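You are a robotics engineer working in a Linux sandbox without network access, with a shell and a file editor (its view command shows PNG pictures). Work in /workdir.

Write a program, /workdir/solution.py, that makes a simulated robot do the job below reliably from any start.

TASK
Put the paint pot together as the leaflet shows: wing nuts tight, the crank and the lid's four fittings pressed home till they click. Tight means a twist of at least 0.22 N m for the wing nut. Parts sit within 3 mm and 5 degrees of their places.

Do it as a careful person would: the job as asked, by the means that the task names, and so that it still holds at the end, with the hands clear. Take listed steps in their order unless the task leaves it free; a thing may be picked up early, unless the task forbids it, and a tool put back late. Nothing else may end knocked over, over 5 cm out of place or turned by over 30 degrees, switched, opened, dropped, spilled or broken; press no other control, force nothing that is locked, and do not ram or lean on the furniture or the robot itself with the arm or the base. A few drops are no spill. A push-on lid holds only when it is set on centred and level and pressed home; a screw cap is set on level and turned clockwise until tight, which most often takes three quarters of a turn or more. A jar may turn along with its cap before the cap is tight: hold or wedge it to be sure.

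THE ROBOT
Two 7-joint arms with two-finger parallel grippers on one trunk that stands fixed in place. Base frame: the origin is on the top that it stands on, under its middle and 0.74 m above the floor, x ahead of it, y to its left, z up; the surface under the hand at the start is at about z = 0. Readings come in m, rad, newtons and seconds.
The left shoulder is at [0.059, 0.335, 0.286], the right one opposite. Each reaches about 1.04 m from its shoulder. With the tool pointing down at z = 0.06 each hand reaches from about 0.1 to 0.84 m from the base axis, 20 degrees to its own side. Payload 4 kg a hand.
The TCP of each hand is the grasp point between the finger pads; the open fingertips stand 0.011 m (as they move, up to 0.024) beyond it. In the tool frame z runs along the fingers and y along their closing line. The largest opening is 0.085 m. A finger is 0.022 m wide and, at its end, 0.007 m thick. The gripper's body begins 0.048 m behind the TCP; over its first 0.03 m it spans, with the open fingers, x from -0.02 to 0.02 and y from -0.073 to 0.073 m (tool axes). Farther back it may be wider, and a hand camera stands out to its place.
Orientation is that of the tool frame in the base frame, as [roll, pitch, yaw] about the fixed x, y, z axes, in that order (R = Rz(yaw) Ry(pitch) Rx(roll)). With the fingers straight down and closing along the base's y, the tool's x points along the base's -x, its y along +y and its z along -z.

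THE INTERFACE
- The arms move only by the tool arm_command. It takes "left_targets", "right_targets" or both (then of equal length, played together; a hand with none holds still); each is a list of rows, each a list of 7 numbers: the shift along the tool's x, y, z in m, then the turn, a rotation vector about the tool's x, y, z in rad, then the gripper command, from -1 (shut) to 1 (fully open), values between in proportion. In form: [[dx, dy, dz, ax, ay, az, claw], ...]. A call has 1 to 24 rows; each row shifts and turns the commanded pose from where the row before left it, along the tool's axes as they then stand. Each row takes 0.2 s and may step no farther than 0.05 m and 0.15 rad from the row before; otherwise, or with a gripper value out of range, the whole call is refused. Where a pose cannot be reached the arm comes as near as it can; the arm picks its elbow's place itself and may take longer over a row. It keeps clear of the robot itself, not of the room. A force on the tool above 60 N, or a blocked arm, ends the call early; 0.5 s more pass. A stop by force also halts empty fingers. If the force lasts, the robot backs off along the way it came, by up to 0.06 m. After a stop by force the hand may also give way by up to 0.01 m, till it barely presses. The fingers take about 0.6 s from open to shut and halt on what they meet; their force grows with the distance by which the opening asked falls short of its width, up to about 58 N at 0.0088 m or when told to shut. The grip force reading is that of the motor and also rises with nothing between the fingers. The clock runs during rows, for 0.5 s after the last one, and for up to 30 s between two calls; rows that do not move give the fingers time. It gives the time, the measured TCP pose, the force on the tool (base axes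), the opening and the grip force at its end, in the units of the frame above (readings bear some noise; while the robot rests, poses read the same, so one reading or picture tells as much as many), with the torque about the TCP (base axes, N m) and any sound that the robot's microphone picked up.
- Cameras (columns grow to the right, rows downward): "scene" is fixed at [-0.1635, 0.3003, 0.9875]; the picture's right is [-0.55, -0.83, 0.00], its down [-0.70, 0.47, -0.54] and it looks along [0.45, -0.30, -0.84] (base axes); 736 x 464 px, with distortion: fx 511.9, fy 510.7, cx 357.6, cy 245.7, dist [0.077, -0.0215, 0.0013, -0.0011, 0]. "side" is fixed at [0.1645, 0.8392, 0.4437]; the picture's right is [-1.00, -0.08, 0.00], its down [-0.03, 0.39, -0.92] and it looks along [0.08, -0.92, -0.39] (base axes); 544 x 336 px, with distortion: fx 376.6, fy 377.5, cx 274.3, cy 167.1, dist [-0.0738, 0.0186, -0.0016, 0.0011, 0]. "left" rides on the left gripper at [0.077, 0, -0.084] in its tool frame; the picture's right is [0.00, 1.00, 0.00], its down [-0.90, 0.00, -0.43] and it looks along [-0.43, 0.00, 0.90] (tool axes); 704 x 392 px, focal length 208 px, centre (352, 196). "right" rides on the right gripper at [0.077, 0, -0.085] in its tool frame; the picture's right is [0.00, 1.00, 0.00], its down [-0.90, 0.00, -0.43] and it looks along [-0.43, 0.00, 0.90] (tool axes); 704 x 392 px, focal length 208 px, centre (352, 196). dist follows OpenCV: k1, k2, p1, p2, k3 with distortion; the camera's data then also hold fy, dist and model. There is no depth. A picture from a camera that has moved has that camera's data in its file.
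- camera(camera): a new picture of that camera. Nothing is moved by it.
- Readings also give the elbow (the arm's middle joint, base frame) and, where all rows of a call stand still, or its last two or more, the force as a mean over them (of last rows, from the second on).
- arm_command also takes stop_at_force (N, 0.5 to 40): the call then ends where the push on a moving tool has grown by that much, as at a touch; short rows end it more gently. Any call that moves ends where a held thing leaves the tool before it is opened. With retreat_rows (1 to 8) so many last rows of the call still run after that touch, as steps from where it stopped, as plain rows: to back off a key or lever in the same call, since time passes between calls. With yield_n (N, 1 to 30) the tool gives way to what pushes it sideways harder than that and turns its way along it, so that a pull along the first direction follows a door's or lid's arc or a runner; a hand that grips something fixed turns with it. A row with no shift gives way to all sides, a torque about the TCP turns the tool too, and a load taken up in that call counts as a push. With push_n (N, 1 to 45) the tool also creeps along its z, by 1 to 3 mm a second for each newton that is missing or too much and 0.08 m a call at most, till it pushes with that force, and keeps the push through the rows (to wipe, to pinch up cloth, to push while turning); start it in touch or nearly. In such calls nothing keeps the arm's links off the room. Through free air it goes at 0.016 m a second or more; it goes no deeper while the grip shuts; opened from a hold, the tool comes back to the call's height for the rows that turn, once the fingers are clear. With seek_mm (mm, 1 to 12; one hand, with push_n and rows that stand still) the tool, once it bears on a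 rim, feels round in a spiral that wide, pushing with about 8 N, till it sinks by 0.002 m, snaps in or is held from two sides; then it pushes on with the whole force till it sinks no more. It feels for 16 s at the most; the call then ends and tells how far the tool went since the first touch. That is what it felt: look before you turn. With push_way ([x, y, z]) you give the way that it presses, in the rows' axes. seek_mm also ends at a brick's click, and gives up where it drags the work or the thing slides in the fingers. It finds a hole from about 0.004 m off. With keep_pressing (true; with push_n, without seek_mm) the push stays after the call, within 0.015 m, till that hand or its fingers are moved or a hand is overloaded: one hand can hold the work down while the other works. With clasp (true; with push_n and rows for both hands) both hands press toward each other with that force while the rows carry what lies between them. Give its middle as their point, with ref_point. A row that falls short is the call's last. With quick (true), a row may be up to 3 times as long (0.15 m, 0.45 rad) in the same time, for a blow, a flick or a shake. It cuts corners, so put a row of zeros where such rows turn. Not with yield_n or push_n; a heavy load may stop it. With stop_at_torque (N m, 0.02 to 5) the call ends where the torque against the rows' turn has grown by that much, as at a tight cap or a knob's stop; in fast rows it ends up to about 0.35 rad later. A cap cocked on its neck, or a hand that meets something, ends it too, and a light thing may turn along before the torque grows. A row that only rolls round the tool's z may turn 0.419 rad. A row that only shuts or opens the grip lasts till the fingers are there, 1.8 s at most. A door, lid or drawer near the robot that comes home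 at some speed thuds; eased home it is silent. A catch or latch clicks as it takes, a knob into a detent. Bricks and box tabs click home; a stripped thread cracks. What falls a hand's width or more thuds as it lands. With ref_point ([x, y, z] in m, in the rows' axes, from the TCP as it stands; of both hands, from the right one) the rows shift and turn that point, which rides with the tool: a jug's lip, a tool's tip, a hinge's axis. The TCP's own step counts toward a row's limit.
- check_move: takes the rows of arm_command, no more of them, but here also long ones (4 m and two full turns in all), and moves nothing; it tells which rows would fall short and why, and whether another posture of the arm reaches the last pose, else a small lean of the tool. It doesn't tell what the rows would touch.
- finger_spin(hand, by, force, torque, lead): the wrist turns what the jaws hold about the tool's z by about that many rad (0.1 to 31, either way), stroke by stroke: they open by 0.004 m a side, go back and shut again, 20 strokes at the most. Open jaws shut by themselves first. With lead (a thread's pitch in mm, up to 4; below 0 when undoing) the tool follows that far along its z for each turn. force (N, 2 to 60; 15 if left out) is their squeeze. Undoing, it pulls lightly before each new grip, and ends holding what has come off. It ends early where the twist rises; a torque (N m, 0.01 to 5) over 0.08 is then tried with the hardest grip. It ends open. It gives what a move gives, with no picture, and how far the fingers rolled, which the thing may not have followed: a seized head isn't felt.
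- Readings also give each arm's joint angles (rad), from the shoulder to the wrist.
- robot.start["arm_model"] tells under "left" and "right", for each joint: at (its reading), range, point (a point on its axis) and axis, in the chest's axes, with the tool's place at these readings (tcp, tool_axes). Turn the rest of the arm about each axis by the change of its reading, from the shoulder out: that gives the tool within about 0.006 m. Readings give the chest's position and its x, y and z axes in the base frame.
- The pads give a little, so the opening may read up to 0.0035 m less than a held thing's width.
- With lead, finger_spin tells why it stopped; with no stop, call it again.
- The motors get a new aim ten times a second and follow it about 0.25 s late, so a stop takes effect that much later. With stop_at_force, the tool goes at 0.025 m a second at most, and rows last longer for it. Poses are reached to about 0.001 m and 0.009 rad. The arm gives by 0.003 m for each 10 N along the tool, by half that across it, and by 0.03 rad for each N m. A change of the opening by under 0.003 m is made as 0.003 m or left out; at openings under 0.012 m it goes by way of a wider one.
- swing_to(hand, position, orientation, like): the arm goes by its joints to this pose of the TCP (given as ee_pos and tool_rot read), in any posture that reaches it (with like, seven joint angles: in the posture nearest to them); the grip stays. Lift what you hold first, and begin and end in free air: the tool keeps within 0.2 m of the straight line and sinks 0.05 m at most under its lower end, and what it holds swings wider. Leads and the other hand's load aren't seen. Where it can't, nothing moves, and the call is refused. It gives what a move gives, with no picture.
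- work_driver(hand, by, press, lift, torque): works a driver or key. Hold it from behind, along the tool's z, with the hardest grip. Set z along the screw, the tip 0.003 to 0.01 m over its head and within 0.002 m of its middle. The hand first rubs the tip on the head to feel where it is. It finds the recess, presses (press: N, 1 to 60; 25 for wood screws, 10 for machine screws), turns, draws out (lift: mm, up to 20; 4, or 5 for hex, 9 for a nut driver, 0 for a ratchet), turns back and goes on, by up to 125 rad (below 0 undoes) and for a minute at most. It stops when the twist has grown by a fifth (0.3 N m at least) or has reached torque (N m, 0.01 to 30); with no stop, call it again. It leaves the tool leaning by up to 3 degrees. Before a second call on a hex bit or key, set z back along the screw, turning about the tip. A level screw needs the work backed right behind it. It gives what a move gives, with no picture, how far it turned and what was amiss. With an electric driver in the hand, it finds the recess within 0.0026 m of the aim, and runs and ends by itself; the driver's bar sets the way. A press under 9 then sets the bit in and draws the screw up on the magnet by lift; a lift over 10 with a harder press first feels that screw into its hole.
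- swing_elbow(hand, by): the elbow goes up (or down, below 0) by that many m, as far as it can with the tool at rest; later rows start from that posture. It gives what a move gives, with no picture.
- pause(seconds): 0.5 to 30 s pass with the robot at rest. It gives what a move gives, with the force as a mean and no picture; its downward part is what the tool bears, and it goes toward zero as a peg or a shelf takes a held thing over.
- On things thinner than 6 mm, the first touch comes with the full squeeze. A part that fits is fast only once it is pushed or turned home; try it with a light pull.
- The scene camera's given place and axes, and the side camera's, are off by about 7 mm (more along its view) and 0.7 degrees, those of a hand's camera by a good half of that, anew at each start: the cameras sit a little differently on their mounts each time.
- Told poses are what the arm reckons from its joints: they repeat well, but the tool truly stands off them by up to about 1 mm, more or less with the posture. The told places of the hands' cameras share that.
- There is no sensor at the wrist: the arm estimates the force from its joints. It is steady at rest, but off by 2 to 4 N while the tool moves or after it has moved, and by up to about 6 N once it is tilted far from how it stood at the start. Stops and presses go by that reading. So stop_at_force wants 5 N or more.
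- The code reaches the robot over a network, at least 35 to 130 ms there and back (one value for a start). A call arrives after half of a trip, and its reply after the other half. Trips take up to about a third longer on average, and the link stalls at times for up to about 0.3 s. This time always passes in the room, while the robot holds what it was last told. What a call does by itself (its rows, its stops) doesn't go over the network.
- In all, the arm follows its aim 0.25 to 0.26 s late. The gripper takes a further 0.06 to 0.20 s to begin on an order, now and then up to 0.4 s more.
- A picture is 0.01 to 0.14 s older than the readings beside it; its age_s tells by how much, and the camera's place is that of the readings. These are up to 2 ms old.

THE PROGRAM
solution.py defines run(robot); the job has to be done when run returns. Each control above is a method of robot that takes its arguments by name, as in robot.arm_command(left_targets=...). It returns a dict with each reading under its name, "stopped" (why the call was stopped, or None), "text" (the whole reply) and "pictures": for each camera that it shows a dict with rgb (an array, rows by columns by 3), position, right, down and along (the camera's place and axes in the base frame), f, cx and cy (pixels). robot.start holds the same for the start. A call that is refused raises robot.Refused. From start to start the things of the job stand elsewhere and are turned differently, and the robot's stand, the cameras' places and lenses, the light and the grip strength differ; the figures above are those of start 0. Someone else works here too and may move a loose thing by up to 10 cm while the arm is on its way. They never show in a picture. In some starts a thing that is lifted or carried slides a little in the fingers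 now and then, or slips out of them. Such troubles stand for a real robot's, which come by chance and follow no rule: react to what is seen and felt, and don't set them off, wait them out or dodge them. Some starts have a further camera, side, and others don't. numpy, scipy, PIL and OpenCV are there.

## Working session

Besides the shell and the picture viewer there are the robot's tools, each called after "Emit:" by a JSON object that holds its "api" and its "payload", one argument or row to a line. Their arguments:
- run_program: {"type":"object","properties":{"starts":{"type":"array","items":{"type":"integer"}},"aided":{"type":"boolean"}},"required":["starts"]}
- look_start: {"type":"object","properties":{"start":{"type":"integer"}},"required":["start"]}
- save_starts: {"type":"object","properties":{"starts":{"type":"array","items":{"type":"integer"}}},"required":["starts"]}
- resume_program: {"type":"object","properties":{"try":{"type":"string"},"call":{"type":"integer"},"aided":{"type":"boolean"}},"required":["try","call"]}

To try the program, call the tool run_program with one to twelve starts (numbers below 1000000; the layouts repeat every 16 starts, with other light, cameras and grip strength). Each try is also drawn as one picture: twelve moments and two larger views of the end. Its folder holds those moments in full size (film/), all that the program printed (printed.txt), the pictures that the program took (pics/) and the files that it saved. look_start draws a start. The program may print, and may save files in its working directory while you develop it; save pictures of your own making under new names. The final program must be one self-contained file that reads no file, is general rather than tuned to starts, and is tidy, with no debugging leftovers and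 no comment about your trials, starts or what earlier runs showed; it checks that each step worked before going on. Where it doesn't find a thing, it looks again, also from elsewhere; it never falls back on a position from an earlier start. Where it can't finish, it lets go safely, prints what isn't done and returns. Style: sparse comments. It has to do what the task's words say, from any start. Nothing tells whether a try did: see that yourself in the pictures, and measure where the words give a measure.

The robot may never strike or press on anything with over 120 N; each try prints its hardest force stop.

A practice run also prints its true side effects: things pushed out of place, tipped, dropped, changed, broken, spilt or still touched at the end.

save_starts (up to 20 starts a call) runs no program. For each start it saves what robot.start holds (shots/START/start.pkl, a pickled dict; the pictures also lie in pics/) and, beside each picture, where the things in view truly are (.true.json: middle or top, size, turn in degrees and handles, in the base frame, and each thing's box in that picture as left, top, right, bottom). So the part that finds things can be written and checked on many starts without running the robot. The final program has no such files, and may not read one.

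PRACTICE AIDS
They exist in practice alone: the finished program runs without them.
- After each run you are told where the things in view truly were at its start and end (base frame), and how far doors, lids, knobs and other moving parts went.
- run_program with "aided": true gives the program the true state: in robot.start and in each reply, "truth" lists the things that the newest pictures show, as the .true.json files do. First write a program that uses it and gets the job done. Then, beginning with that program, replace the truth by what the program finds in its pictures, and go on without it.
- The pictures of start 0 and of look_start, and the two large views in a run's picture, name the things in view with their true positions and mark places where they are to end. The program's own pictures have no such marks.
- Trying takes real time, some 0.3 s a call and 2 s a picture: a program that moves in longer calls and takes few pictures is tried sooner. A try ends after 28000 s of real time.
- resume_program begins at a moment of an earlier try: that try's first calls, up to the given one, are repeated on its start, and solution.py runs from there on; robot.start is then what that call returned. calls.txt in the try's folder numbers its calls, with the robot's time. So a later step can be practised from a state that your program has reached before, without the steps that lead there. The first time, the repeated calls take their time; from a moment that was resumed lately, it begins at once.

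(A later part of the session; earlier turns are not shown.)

```bash
cd /workdir; ls; wc -l src/*
```

```text
__pycache__
bak
build.sh
calls.py
dbg.py
dev.py
harvest.py
lg.sh
m1.py
m2.py
meas.py
pics
rp.py
runs
see.py
shots
solution.py
src
start0
sub.py
tmp
tools.py
   228 src/a_geometry.py
   119 src/b_models.py
   450 src/c_vision.py
   336 src/d_arm.py
    92 src/d_plan.py
   268 src/e_cell.py
   378 src/f_handle.py
   236 src/g_job.py
  2107 total
```

```bash
cd /workdir; cat src/g_job.py
```

```text
# ---------------------------------------------------------------- the job

TIGHT = 0.33
PITCH = 1.25 * MM
NUT_DOWN = 9.5 * MM
FROM_ABOVE = {"nut": (0.0115, 0.037, [np.pi / 2, -np.pi / 2]), "gauge": (0.034, 0.04, circle(12)),
              "crank": (0.006, 0.02, [0, np.pi])}


def stand_over(cell, part, paths, gap):
    """Brings a hand to the start of the easiest of some tool paths, each of which begins above the part."""
    for _ in range(3):
        postures = []
        for arm in cell.arms:
            room = hand_room(arm.obstacles([part]), paths, gap, 0.01).min(1)
            free = np.flatnonzero(room > 0.001)
            if len(free):
                postures.append(arm.posture(paths[free], 60 * (0.01 - room[free]), haste=0.3))
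        for posture in sorted(filter(None, postures), key=lambda posture: posture.cost)[:1]:
            with suppress(NoWay):
                posture.arm.travel(posture)
                posture.arm.open_to(gap)
                posture.arm.settle(posture.path[0])
                return posture
    raise Setback(f"no hand reaches the {part.name}")


def set_heading(cell, part, turn, sunk=0.0):
    """Notes that a part on the lid has turned, and perhaps sunk."""
    part.seat = rise(-sunk) @ part.seat @ spin(Z, turn)
    cell.follow_base()


def read_heading(cell, part, picture):
    """Finds how a part on the lid is turned; tells by how much that differs from what was thought."""
    if not cell.measure_base([picture]):
        raise Setback("the pot isn't where it was")
    if part.kind == "crank":
        earlier = part.pose
        fit({part: hinged(part, earlier, slack(0.7, 1, 0.2, 10))}, [picture], cell.known(), (8, 5, 3, 2, 1))
        turn = heading(inv(earlier) @ part.pose)
    else:
        turn = (turn_of_wings if part.kind == "nut" else turn_of_needle)(part, picture)
    set_heading(cell, part, turn)
    report(cell, part, "wings", np.degrees(turn), "heading %.0f" % np.degrees(heading(part.pose)), [t["yaw"] for t in G.truth.get(part.kind, [])])  #DEBUG
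    return turn


def hover_over(cell, part, sweep):
    """Brings open fingers over a part on the lid and looks at it; gives the arm and the pose round the part.

    Sweep tells how far the hand must then be free to turn clockwise.
    """
    depth, width, yaws = FROM_ABOVE[part.kind]
    for _ in range(4):
        starts = part.pose @ spin(Z, yaws) @ rise(depth + fingertip(width)) @ DOWN
        turning = spin(Z, np.linspace(0, sweep(part), 8))
        paths = np.array([[rise(0.05) @ start, *start @ turning] for start in starts])
        posture, planned = stand_over(cell, part, paths, width + 0.01), part.pose
        if abs(read_heading(cell, part, posture.arm.picture())) < 0.2:
            return posture.arm, part.pose @ inv(planned) @ posture.path[1]
    raise Setback(f"the {part.name} isn't seen well")


def go_round(arm, part, goal):
    arm.settle(rise(0.015) @ goal)
    arm.line(goal, stop_at_force=8)
    if norm(arm.tool[:3, 3] - goal[:3, 3]) > 0.003:
        arm.line(rise(0.05) @ goal)
        raise Setback(f"the fingers didn't get round the {part.name}")
    arm.settle(goal)


def turn_nut(cell, nut, turns):
    """Turns a nut down its stud till it has made so many turns in all, or is tight."""
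    arm, goal = hover_over(cell, nut, lambda _: np.pi + 0.3)
    go_round(arm, nut, goal)
    roll = arm.joints[6]
    while True:
        stopped = arm.order("finger_spin", hand=arm.name, by=2 * np.pi, force=20, torque=TIGHT, lead=PITCH / MM)
        rolled = float(cell.state["text"].split("fingers rolled:")[1].split()[0])
        log("spin", nut.name, rolled, stopped, "dz %.1f" % ((arm.tool[2, 3] - goal[2, 3]) / MM), arm.reading("force"))  #DEBUG
        sunk = min(rolled / (2 * np.pi) * PITCH, nut.seat[2, 3] - NUT_DOWN)
        set_heading(cell, nut, -rolled, sunk)
        nut.turns += rolled / (2 * np.pi)
        nut.tight = "torque asked for" in (stopped or "")
        if stopped or nut.turns > turns - 0.5:
            break
        goal = rise(-sunk) @ goal
        arm.rows([[0, 0, 0, 0, 0, (roll - arm.joints[6]) / 9]] * 9)
        arm.settle(goal)
    arm.line(rise(0.05) @ arm.tool)
    if stopped and not nut.tight:
        raise Setback(f"turning the {nut.name} was stopped: {stopped}")
    return rolled


def tighten_nuts(cell):
    """Tightens the nuts in turn, till none of them goes much farther."""
    nuts = [cell.parts[f"nut {number}"] for number in (1, 2, 3)]
    settled = 0
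    for nut in nuts * 6:
        rolled = persist(cell, turn_nut, nut, nut.turns + 1)
        settled = 0 if not nut.tight else settled + 1 if rolled < 0.15 else 1
        if settled == len(nuts):
            return
    raise Setback("the wing nuts didn't come tight")


def point(cell, part, wanted):
    """Turns a part that sits loosely on the lid till it points the way that the leaflet shows."""
    def excess(_):
        return wrap(heading(part.seat) - wanted)

    width = FROM_ABOVE[part.kind][1]
    for _ in range(4):
        arm, goal = hover_over(cell, part, excess)
        turn = excess(part)
        if abs(turn) < 2 * DEG:
            return
        go_round(arm, part, goal)
        arm.open_to(width - 0.004)
        arm.line(goal @ spin(Z, turn), stop_at_force=15)
        set_heading(cell, part, heading(inv(goal @ DOWN) @ arm.tool @ DOWN))
        arm.open_to(width + 0.01)
        arm.line(rise(0.05) @ arm.tool)
    raise Setback(f"the {part.name} doesn't point the right way")


def press_home(cell, part):
    """Presses a fitting down with the shut fingertips till it clicks."""
    top = {"crank": 0.019}.get(part.kind, 2 * part.middle[2])
    for _ in range(3):
        if part.tight:
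            return
        tips = shift(apply(part.pose, top * UP[None])[0] + fingertip(0) * UP) @ spin(Z, circle(12)) @ DOWN
        paths = rise([0.045, 0.02, -0.002]) @ tips[:, None]
        paths = paths[hand_room([part], paths[:, 1], 0) > 0.004]
        posture = stand_over(cell, part, paths, 0)
        arm, goal = posture.arm, posture.path[2]
        arm.settle(rise(0.008) @ goal)
        arm.line(rise(-0.004) @ goal, 0.003, stop_at_force=7)
        part.tight, depth = "snap" in cell.state["text"], 0.0
        log("press touch", part.name, "above %.1f" % ((arm.tool[2, 3] - goal[2, 3] - 0.002) / MM), arm.reading("force"))  #DEBUG
        while not part.tight and depth < 0.022 and arm.reading("force")[2] < 47:
            stopped = arm.rows([[0, 0, 0.002, 0, 0, 0]])
            part.tight, depth = "snap" in cell.state["text"], depth + 0.002
            if stopped:
                break
        log("pressed", part.name, part.tight, depth, "above %.1f" % ((arm.tool[2, 3] - goal[2, 3] - 0.002) / MM), arm.reading("force"))  #DEBUG
        arm.rows([[0, 0, -depth / 2 - 0.01, 0, 0, 0]] * 2)
        arm.line(posture.path[0])
    if not part.tight:
        raise Setback(f"the {part.name} didn't click")


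def persist(cell, action, *arguments):
    for arm in cell.arms:
        arm.barred.clear()
    for attempt in range(3):
        checkpoint(cell, f"{action.__name__} {arguments[0].name} {attempt}")  #DEBUG
        try:
            return action(cell, *arguments)
        except Setback as setback:
            print(setback)
            recover(cell)
            if attempt == 2:
                raise


def put_in(cell, place):
    part = cell.parts[place.name]
    install(cell, place)
    cell.fix(part)
    if part.kind == "lid":
        cell.rebase(part)
    elif part.kind != "stirrer":
        height = np.clip(part.seat[2, 3] - place.local[2, 3], -0.002, 0.002) * (part.kind in SMALL_KINDS)
        part.seat = rise(height) @ place.local @ spin(Z, heading(part.seat))
        cell.follow_base()
    return part


def put_on_nut(cell, place):
    persist(cell, turn_nut, put_in(cell, place), 5)


def put_in_fitting(cell, place):
    part = put_in(cell, place)
    if place.turn is not None:
        persist(cell, point, part, place.turn * DEG)
    persist(cell, press_home, part)


def leaflet():
    """The steps in their order, each as a name and what to do."""
    def steps(action, *places):
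        return [(place.name, partial(action, place=place)) for place in places]

    return [
        *steps(put_in, Place("liner", (0, 0, 8), 92, early=6), Place("stirrer", (0, 0, 12), 93),
               Place("gasket", (0, 0, 100), 10, early=6, hover=90), Place("lid", (0, 0, 106), 60)),
        *steps(put_in, *(Place(f"washer {k}", (*stud, 6), 20, early=3) for k, stud in enumerate(STUDS, 1))),
        *steps(put_on_nut, *(Place(f"nut {k}", (*stud, 17), 9) for k, stud in enumerate(STUDS, 1))),
        ("tightening the wing nuts", tighten_nuts),
        *steps(put_in_fitting, Place("tube", (*PORTS["white"], -74), 90), Place("coupler", (*PORTS["blue"], 4), 12),
               Place("valve", (*PORTS["red"], 4), 12), Place("gauge", (*PORTS["black"], 4), 12, turn=135),
               Place("crank", (0, 0, 47.5), 12.5, turn=-90))]


def work(cell):
    steps = leaflet()
    try:
        if cell.bench.pose is None:
            for arm in cell.arms:
                arm.open_to(0.085)
            cell.explore()
        while cell.done < len(steps):
            steps[cell.done][1](cell)
            cell.done += 1
    except Setback as setback:
        print(f"Gave up: {setback}. Not done: {', '.join(name for name, _ in steps[cell.done:])}.")
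    checkpoint(cell, "end")  #DEBUG
    for arm in cell.arms * 2:
        try:
            if arm.load:
                put_aside(cell, arm)
            arm.park()
        except Setback as setback:
            print(setback)


def run(robot):
    work(Cell(robot))
```

```bash
cd /workdir; cat src/f_handle.py
```

```text
# ---------------------------------------------------------------- picking and placing

CLEAR_HEIGHT = 0.195


class Place:
    """Where a part belongs on the pot, or on the lid once that is on. Lengths in mm.

    Entry is the height over the seat at which it meets its guide; early, how far it may drop.
    """

    def __init__(self, name, point, entry, early=0, hover=None, turn=None):
        self.name, self.local = name, shift(np.array(point) * MM)
        self.entry, self.early, self.hover = entry * MM, early * MM, (hover or entry + 30) * MM
        self.turn = turn

    def target(self, cell):
        turns = np.zeros(1) if self.name == "lid" else circle(24)
        costs = 0.0 if self.turn is None or cell.parts[self.name].round else 0.4 * np.abs(wrap(turns - self.turn * DEG))
        return SimpleNamespace(seats=cell.base.pose @ self.local @ spin(Z, turns), costs=costs,
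                               hover=self.hover, early=self.early)

    def holds(self, cell):
        """Whether the part's pose as last measured is this place."""
        part = cell.parts[self.name]
        pose = inv(cell.base.pose @ self.local) @ part.pose
        aside, high = norm(apply(pose, part.middle[None] * UP)[0, :2]), pose[2, 3]
        log("holds", self.name, "aside %.1f high %.1f lean %.1f" % (aside / MM, high / MM, lean(pose) / DEG))  #DEBUG
        if part.kind == "nut":
            return aside < 0.005 and -0.009 < high < 0.004 and lean(pose) < 0.25
        if part.kind in SMALL_KINDS[1:]:
            return aside < 0.004 and abs(high) < 0.005 and lean(pose) < 0.2
        return (aside < 0.0028 and abs(high) < 0.0028 and lean(pose) * part.reach < 0.003
                and (part.round or abs(heading(pose)) < 0.05))


def close_on(arm, part, move, leeway):
    """Takes the open fingers from above a part to their place round it, and shuts them."""
    _, near, grasp = part.pose @ inv(move.planned_for) @ move.path
    arm.settle(near)
    short = between(grasp, near, 11)[1]
    for _ in range(2):
        if arm.line(short, stop_at_force=8) is None:
            break
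    if norm(arm.tool[:3, 3] - short[:3, 3]) > 0.003:
        arm.line(near)
        raise Setback(f"the fingers met something on their way to the {part.name}")
    if move.touch and arm.line(rise(-0.005) @ grasp, 0.002, stop_at_force=6):
        early = min(tip_room(arm.obstacles([part]), arm.tool, arm.gap, thickness) for thickness in (0, 0.0075))
        log("touch dz %.1f" % (early / MM))  #DEBUG
        grasp = rise(np.clip(early, -0.0015, 0.0015)) @ grasp
    arm.line(grasp, 0.005)
    arm.open_to(0)
    log("gripped", part.name, "gap %.1f of %.1f" % (arm.gap / MM, move.width / MM))  #DEBUG
    if not max(move.width - leeway, 0.002) < arm.gap < move.width + 0.004:
        arm.open_to(move.opening)
        arm.line(near)
        raise Setback(f"the fingers missed the {part.name}")


def pick(cell, part, move, leeway=0.004):
    arm, move.planned_for = move.arm, part.pose
    log("pick", part.name, arm.name, "cost %.1f" % move.cost, "tilts", np.degrees([tilt(move.path[0]), tilt(move.place.path[0])]).round(), "open %.0f" % (move.opening / MM), "touch", move.touch)  #DEBUG
    arm.travel(move.pick)
    arm.open_to(move.opening)
    picture = arm.picture()
    fit({part: slack(1, 0.3, 0.3, 2)}, [picture], cell.known(), (3, 2, 1))
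    match, share = agreement(part, [picture], cell.known())
    report(cell, part, "hover", match, share)  #DEBUG
    if share > 0.3 and match < 0.45:
        raise Setback(f"the {part.name} isn't where it was")
    if share < 0.5:
        part.pose = move.planned_for
    close_on(arm, part, move, leeway)
    arm.load, arm.grip, arm.width = part, inv(move.grasp), arm.gap
    arm.origin, part.pose, part.tight = part.pose, None, False
    arm.settle(shift(move.path[0, :3, 3] - move.path[2, :3, 3]) @ arm.tool, stop_at_force=20)
    return arm


def lower(arm, pose, enough):
    """Lowers the held part till it bears; tells how far above the pose it stays."""
    goal = pose @ inv(arm.grip)
    for force in (7, 11):
        stopped = arm.line(rise(-0.003) @ goal, 0.005, stop_at_force=force)
        above = 0.0 if arm.load.tight else arm.tool[2, 3] - goal[2, 3]
        log("lowered", arm.load.name, "above %.1f" % (above / MM), arm.reading("force"), bool(stopped))  #DEBUG
        if above < enough:
            break
    return above


def let_go(arm, height):
    part = arm.load
    arm.line(rise(0.001) @ arm.tool)
    part.pose = arm.tool @ arm.grip
    arm.load = None
    arm.open_to(arm.width + 0.007)
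    if arm.line(rise(0.015) @ arm.tool, stop_at_force=10):
        arm.open_to(arm.width + 0.012)
    arm.line(rise(height) @ arm.tool)


def clear_spots(cell, part):
    """Two places on the board, well apart, with room for a part and a hand."""
    grid = np.stack(np.meshgrid(np.arange(-0.12, 0.13, 0.02), np.arange(-0.3, 0.4, 0.02), 0.09), -1).reshape(-1, 3)
    spots = apply(cell.bench.pose, grid)
    room = np.minimum(distances(cell.known([part]), spots, limit=0.078),
                      2 * distances(cell.known([part, cell.stand]), spots - 0.045 * UP, limit=0.033) + 0.012)
    room += 0.25 * distances(cell.known([part]), spots + 0.08 * UP, limit=0.15)
    room -= 0.02 * norm(spots - [0.42, 0, 0], axis=1)
    first = spots[room.argmax()]
    second = spots[(room - (norm(spots - first, axis=1) < 0.25)).argmax()]
    return shift([[*spot[:2], BOARD_TOP] for spot in (first, second)])


def resting_places(cell, part):
    """For each way that a part can lie, poses of it on a clear spot."""
    for spot, rest in product(clear_spots(cell, part), part.rests):
        footing = apply(rest, part.corners)
        if np.ptp(footing[footing[:, 2] < 0.002], axis=0).max() > 0.012:
            poses = spot @ spin(Z, circle(12)) @ rest
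            poses = poses[distances(cell.known([part]), apply(rise(0.003) @ poses, part.skin)).min(1) > 0.002]
            if len(poses):
                yield SimpleNamespace(seats=poses, costs=0.0, hover=0.06, early=0.001)


def plan_detour(cell, part, target):
    """A move that lays the part down so that it can then be taken to the target."""
    lying, best = part.pose, None
    for stop in resting_places(cell, part):
        if plan_move(cell, part, stop, np.inf) is None:
            continue
        onward = []
        for part.pose in stop.seats:
            onward.append(getattr(plan_move(cell, part, target, np.inf), "cost", 50.0))
        part.pose, stop.costs = lying, np.array(onward)
        log("detour", np.round(onward, 1))  #DEBUG
        move = plan_move(cell, part, stop, min(onward) + 3)
        if move and (best is None or move.cost < best.cost):
            best, best.onward = move, stop.costs[norm(stop.seats - move.place.seat, axis=(1, 2)).argmin()]
        if best and best.cost < 9:
            break
    return best


def set_down(arm, place):
    arm.travel(place)
    arm.line(rise(0.025) @ place.seat @ inv(arm.grip), stop_at_force=10)
    lower(arm, rise(-0.005) @ place.seat, 0.012)
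    let_go(arm, 0.05)


def as_it_is(cell, part, pose):
    """Poses of a part on the clear spots, tipped as in the given pose."""
    pose = shift(-part.centre(pose) * [1, 1, 0]) @ pose
    pose = rise(-apply(pose, part.corners)[:, 2].min()) @ pose
    return [SimpleNamespace(seats=spot @ spin(Z, circle(12)) @ pose, costs=0.0, hover=0.07, early=0.02)
            for spot in clear_spots(cell, part)]


def put_aside(cell, arm):
    """Lays the held part back, or on a clear spot, if need be just as it hangs under an upright hand."""
    part = arm.load
    stops = [*resting_places(cell, part), *as_it_is(cell, part, DOWN @ arm.grip)]
    if part.reach > 0.055:
        stops.insert(0, SimpleNamespace(seats=arm.origin[None], costs=0.0, hover=0.08, early=0.003))
    for stop in stops:
        place = release_at(part, inv(arm.grip), arm.width, stop, arm)
        if place:
            with suppress(NoWay):
                return set_down(arm, place)
    raise Setback(f"no place to lay the {part.name} down")


def rough_holds(part):
    """Level pinches across the middle of a part, however it lies."""
    holds = []
    for angle in circle(24):
        frame = shift(part.centre()) @ spin(Z, angle) @ DOWN
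        skin = apply(inv(frame) @ part.pose, part.skin)
        span = skin[np.abs(skin[:, 0]) < 0.019, 1]
        if len(span) and np.ptp(span) < 0.062:
            holds.append((inv(part.pose) @ frame @ shift([0, (span.min() + span.max()) / 2, 0]), np.ptp(span), 0, 0))
    return holds


def bring_out(cell, part):
    """Pinches a part wherever the fingers fit and lays it in the open, or else a part that is in its way."""
    near = [other for other in cell.loose() if other.pose is not None and other.kind in SMALL_KINDS
            and distances([other], apply(part.pose, part.skin)).min() < 0.035]
    for thing in sorted(near, key=lambda other: norm(other.centre() - part.centre())):
        if thing is not part:
            cell.locate(thing)
        holds = rough_holds(thing)
        for stop in as_it_is(cell, thing, thing.pose) if holds else ():
            move = plan_move(cell, thing, stop, holds=holds)
            if move:
                return set_down(pick(cell, thing, move, leeway=0.03), move.place)
    raise Setback(f"no grasp reaches the {part.name}")


def fetch(cell, part, place, failures, relaid):
    """Picks a located part up for its place, or lays it better, or brings it out; gives the arm that holds it, if any.

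    Failures counts the earlier tries at the part as it lies now.
    """
    move = plan_move(cell, part, place.target(cell), 2.5)
    stubborn = failures % 5 if part.kind in SMALL_KINDS else 0
    if stubborn < 4 and (move is None or stubborn > 1 or (move.cost > 6 and not relaid)):
        detour = plan_detour(cell, part, place.target(cell))
        if detour and (move is None or stubborn > 1
                       or max(detour.onward, detour.cost - detour.onward) < move.cost - 1):
            return set_down(pick(cell, part, detour), detour.place)
    return pick(cell, part, move) if move and stubborn < 4 else bring_out(cell, part)


def measure_load(cell, arm, wary=False):
    """Finds from both hands' cameras how the part sits in the fingers, and where the pot is."""
    part, pictures = arm.load, [arm.other.picture(), arm.picture()]
    part.pose, pads = arm.tool @ arm.grip, arm.tool @ rise(fingertip(arm.gap) - 0.006)
    try:
        known = cell.known()
        fit_between_pads(part, pads, pictures, known, cell.random, 0.04 if wary or part.reach > 0.055 else 0.12)
        if not cell.measure_base(pictures):
            raise Setback("the pot isn't where it was")
        fit({part: hinged(part, pads, FIRM_GRIP), cell.base: slack(0.7, 0.5, 0.2, 0.3)}, pictures, known, (2, 1, 1))
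        cell.follow_base()
        match = agreement(part, pictures, known)[0]
        report(cell, part, "held", match, [np.round(agreement(part, [p], known), 2).tolist() for p in pictures], "slid", (unscrew(inv(arm.tool @ arm.grip) @ part.pose) / np.repeat([MM, DEG], 3)).round(1))  #DEBUG
        if match < 0.42:
            raise Setback(f"the {part.name} isn't seen well in the fingers")
        arm.grip = inv(arm.tool) @ part.pose
    finally:
        part.pose = None


def stays_clear(arm, goal):
    """Whether a small move to the goal keeps the hand off everything."""
    path = between(arm.tool, goal, 5)
    return (norm(unscrew(inv(path[0]) @ goal)[3:]) < 0.25
            and hand_room(arm.obstacles(now=True), path, arm.gap).min() > -0.002)


def approach(cell, arm, place):
    """Carries the held part over its place, with the other hand watching; returns its seat on the base."""
    part = arm.load
    for _ in range(3):
        release = release_at(part, inv(arm.grip), arm.width, place.target(cell), arm)
        if release is None:
            break
        arm.travel(release)
        seat = inv(cell.base.pose) @ release.seat
        sweep = [arm.as_body(arm.joints, arm.tool) for _ in range(2)]
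        sweep[0].pose, sweep[1].pose = rise(-place.hover / 2), rise(-place.hover)
        points = np.vstack([cell.random.choice(part.skin[part.skin[:, 2] < 0.045], 12), np.outer([0, -0.005, -0.01] * 2, UP)])
        cell.glance(apply(arm.tool @ arm.grip, points), 0.13 + part.reach, [arm.picture()], [arm.other], 60, avoid=sweep)
        measure_load(cell, arm)
        path = rise([place.hover, place.entry, place.early]) @ cell.base.pose @ seat @ inv(arm.grip)
        if all(stays_clear(arm, goal) for goal in path):
            return seat
    put_aside(cell, arm)
    raise Setback(f"the {part.name} sat badly in the fingers")


def aim(cell, arm, pose_on_base, wary=False):
    """Brings the held part to a pose by sight."""
    for looks in range(4):
        goal = cell.base.pose @ pose_on_base @ inv(arm.grip)
        miss = unscrew(inv(arm.aim @ arm.grip) @ goal @ arm.grip)
        if not stays_clear(arm, goal):
            raise Setback(f"the {arm.load.name} has turned in the fingers")
        arm.settle(goal, stop_at_force=12)
        if looks == 3 or (looks and norm(miss[:2]) < 0.001 and norm(miss[3:5]) < 0.03):
            return
        measure_load(cell, arm, wary)


def feel_in(arm):
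    """Lets the held part feel for its hole."""
    way = (-arm.tool[2, :3]).tolist()
    arm.rows([np.zeros(6)] * 10, push_n=8, seek_mm=3, push_way=way)
    log("seek", arm.cell.state["text"].split("\n")[0][:200])  #DEBUG


def deliver(cell, arm, place):
    """Sets the held part in its place."""
    part, seat = arm.load, approach(cell, arm, place)
    arm.settle(rise(place.hover) @ cell.base.pose @ seat @ inv(arm.grip), stop_at_force=12)
    enough = place.early + (0.0045 if part.kind in SMALL_KINDS[1:] else 0.003)
    for attempt in range(4):
        entry = seat
        if part.kind == "lid":
            entry = shift(apply(cell.parts["stirrer"].seat, 0.154 * UP[None])[0] * [1, 1, 0]) @ seat
        aim(cell, arm, rise(place.entry + 0.005) @ entry, wary=attempt == 2)
        above = lower(arm, cell.base.pose @ rise(place.entry - 0.007) @ entry, 0.002) if entry is not seat else 0.0
        if above < 0.002:
            if entry is not seat:
                aim(cell, arm, rise(0.031) @ seat)
            above = lower(arm, cell.base.pose @ seat, enough)
        else:
            above += place.entry
        if above >= enough:
            feel_in(arm)
            held = arm.tool @ arm.grip
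            above = lower(arm, rise((cell.base.pose @ seat)[2, 3] - held[2, 3]) @ held, enough)
        if above < enough:
            let_go(arm, max(0.04, place.entry if part.kind == "gasket" else 0))
            part.pose = cell.base.pose @ seat
            return
        arm.line(rise(place.entry + 0.005 - above) @ arm.tool, stop_at_force=15)
    put_aside(cell, arm)
    raise Setback(f"the {part.name} wouldn't go in")


def sits_well(cell, place):
    """Checks with both cameras, as they stand, that a part is in its place."""
    part, pictures = cell.parts[place.name], [arm.picture() for arm in cell.arms]
    seat = inv(cell.base.pose) @ part.pose
    cell.measure_base(pictures)
    part.pose = cell.base.pose @ seat
    fit({part: slack(1.5, tip=0.04 / part.reach, turn=8)}, pictures, cell.known(), (4, 2, 1, 1))
    match = agreement(part, pictures, cell.known())[0]
    report(cell, part, "sits", match)  #DEBUG
    return match > PLAIN - 0.05 and place.holds(cell)


def install(cell, place):
    """Gets a part into its place, whatever goes wrong on the way."""
    part = cell.parts[place.name]
    searches, relaid, spots = 0, False, []
    for arm in cell.arms:
        arm.barred.clear()
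    for attempt in range(16):
        checkpoint(cell, f"{place.name} {attempt}")  #DEBUG
        try:
            if not cell.holder:
                seat = place.target(cell).seats[0]
                if part.pose is None and part.last is not None and norm(part.last[:2] - seat[:2, 3]) < 0.04 + part.reach:
                    part.pose = seat
                cell.locate(part)
                if place.holds(cell):
                    return
                spots.append(part.centre())
                failures = sum(norm(spot - spots[-1]) < 0.006 for spot in spots[:-1])
                relaid = fetch(cell, part, place, failures, relaid) is None
            if cell.holder and cell.holder.load is not part:
                put_aside(cell, cell.holder)
            elif cell.holder:
                deliver(cell, cell.holder, place)
                if sits_well(cell, place):
                    return
        except Setback as setback:
            print(f"{place.name}: {setback}")
            searches += isinstance(setback, Lost)
            if searches > 2:
                raise
            recover(cell)
    raise Setback(f"the {place.name} isn't in its place")


def recover(cell):
    """Takes stock after a setback."""
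    arm = cell.holder
    try:
        if arm and arm.line(rise(max(CLEAR_HEIGHT - (arm.tool @ arm.grip)[2, 3], 0)) @ arm.aim, stop_at_force=15):
            let_go(arm, 0.04)
        if cell.holder and arm.troubles >= 2:
            put_aside(cell, arm)
        if not cell.holder and cell.doubt:
            cell.locate_base()
            cell.doubt = False
    except Setback as setback:
        print(setback)
    for arm in cell.arms:
        arm.troubles = arm.troubles + 1 if arm.load else 0
```

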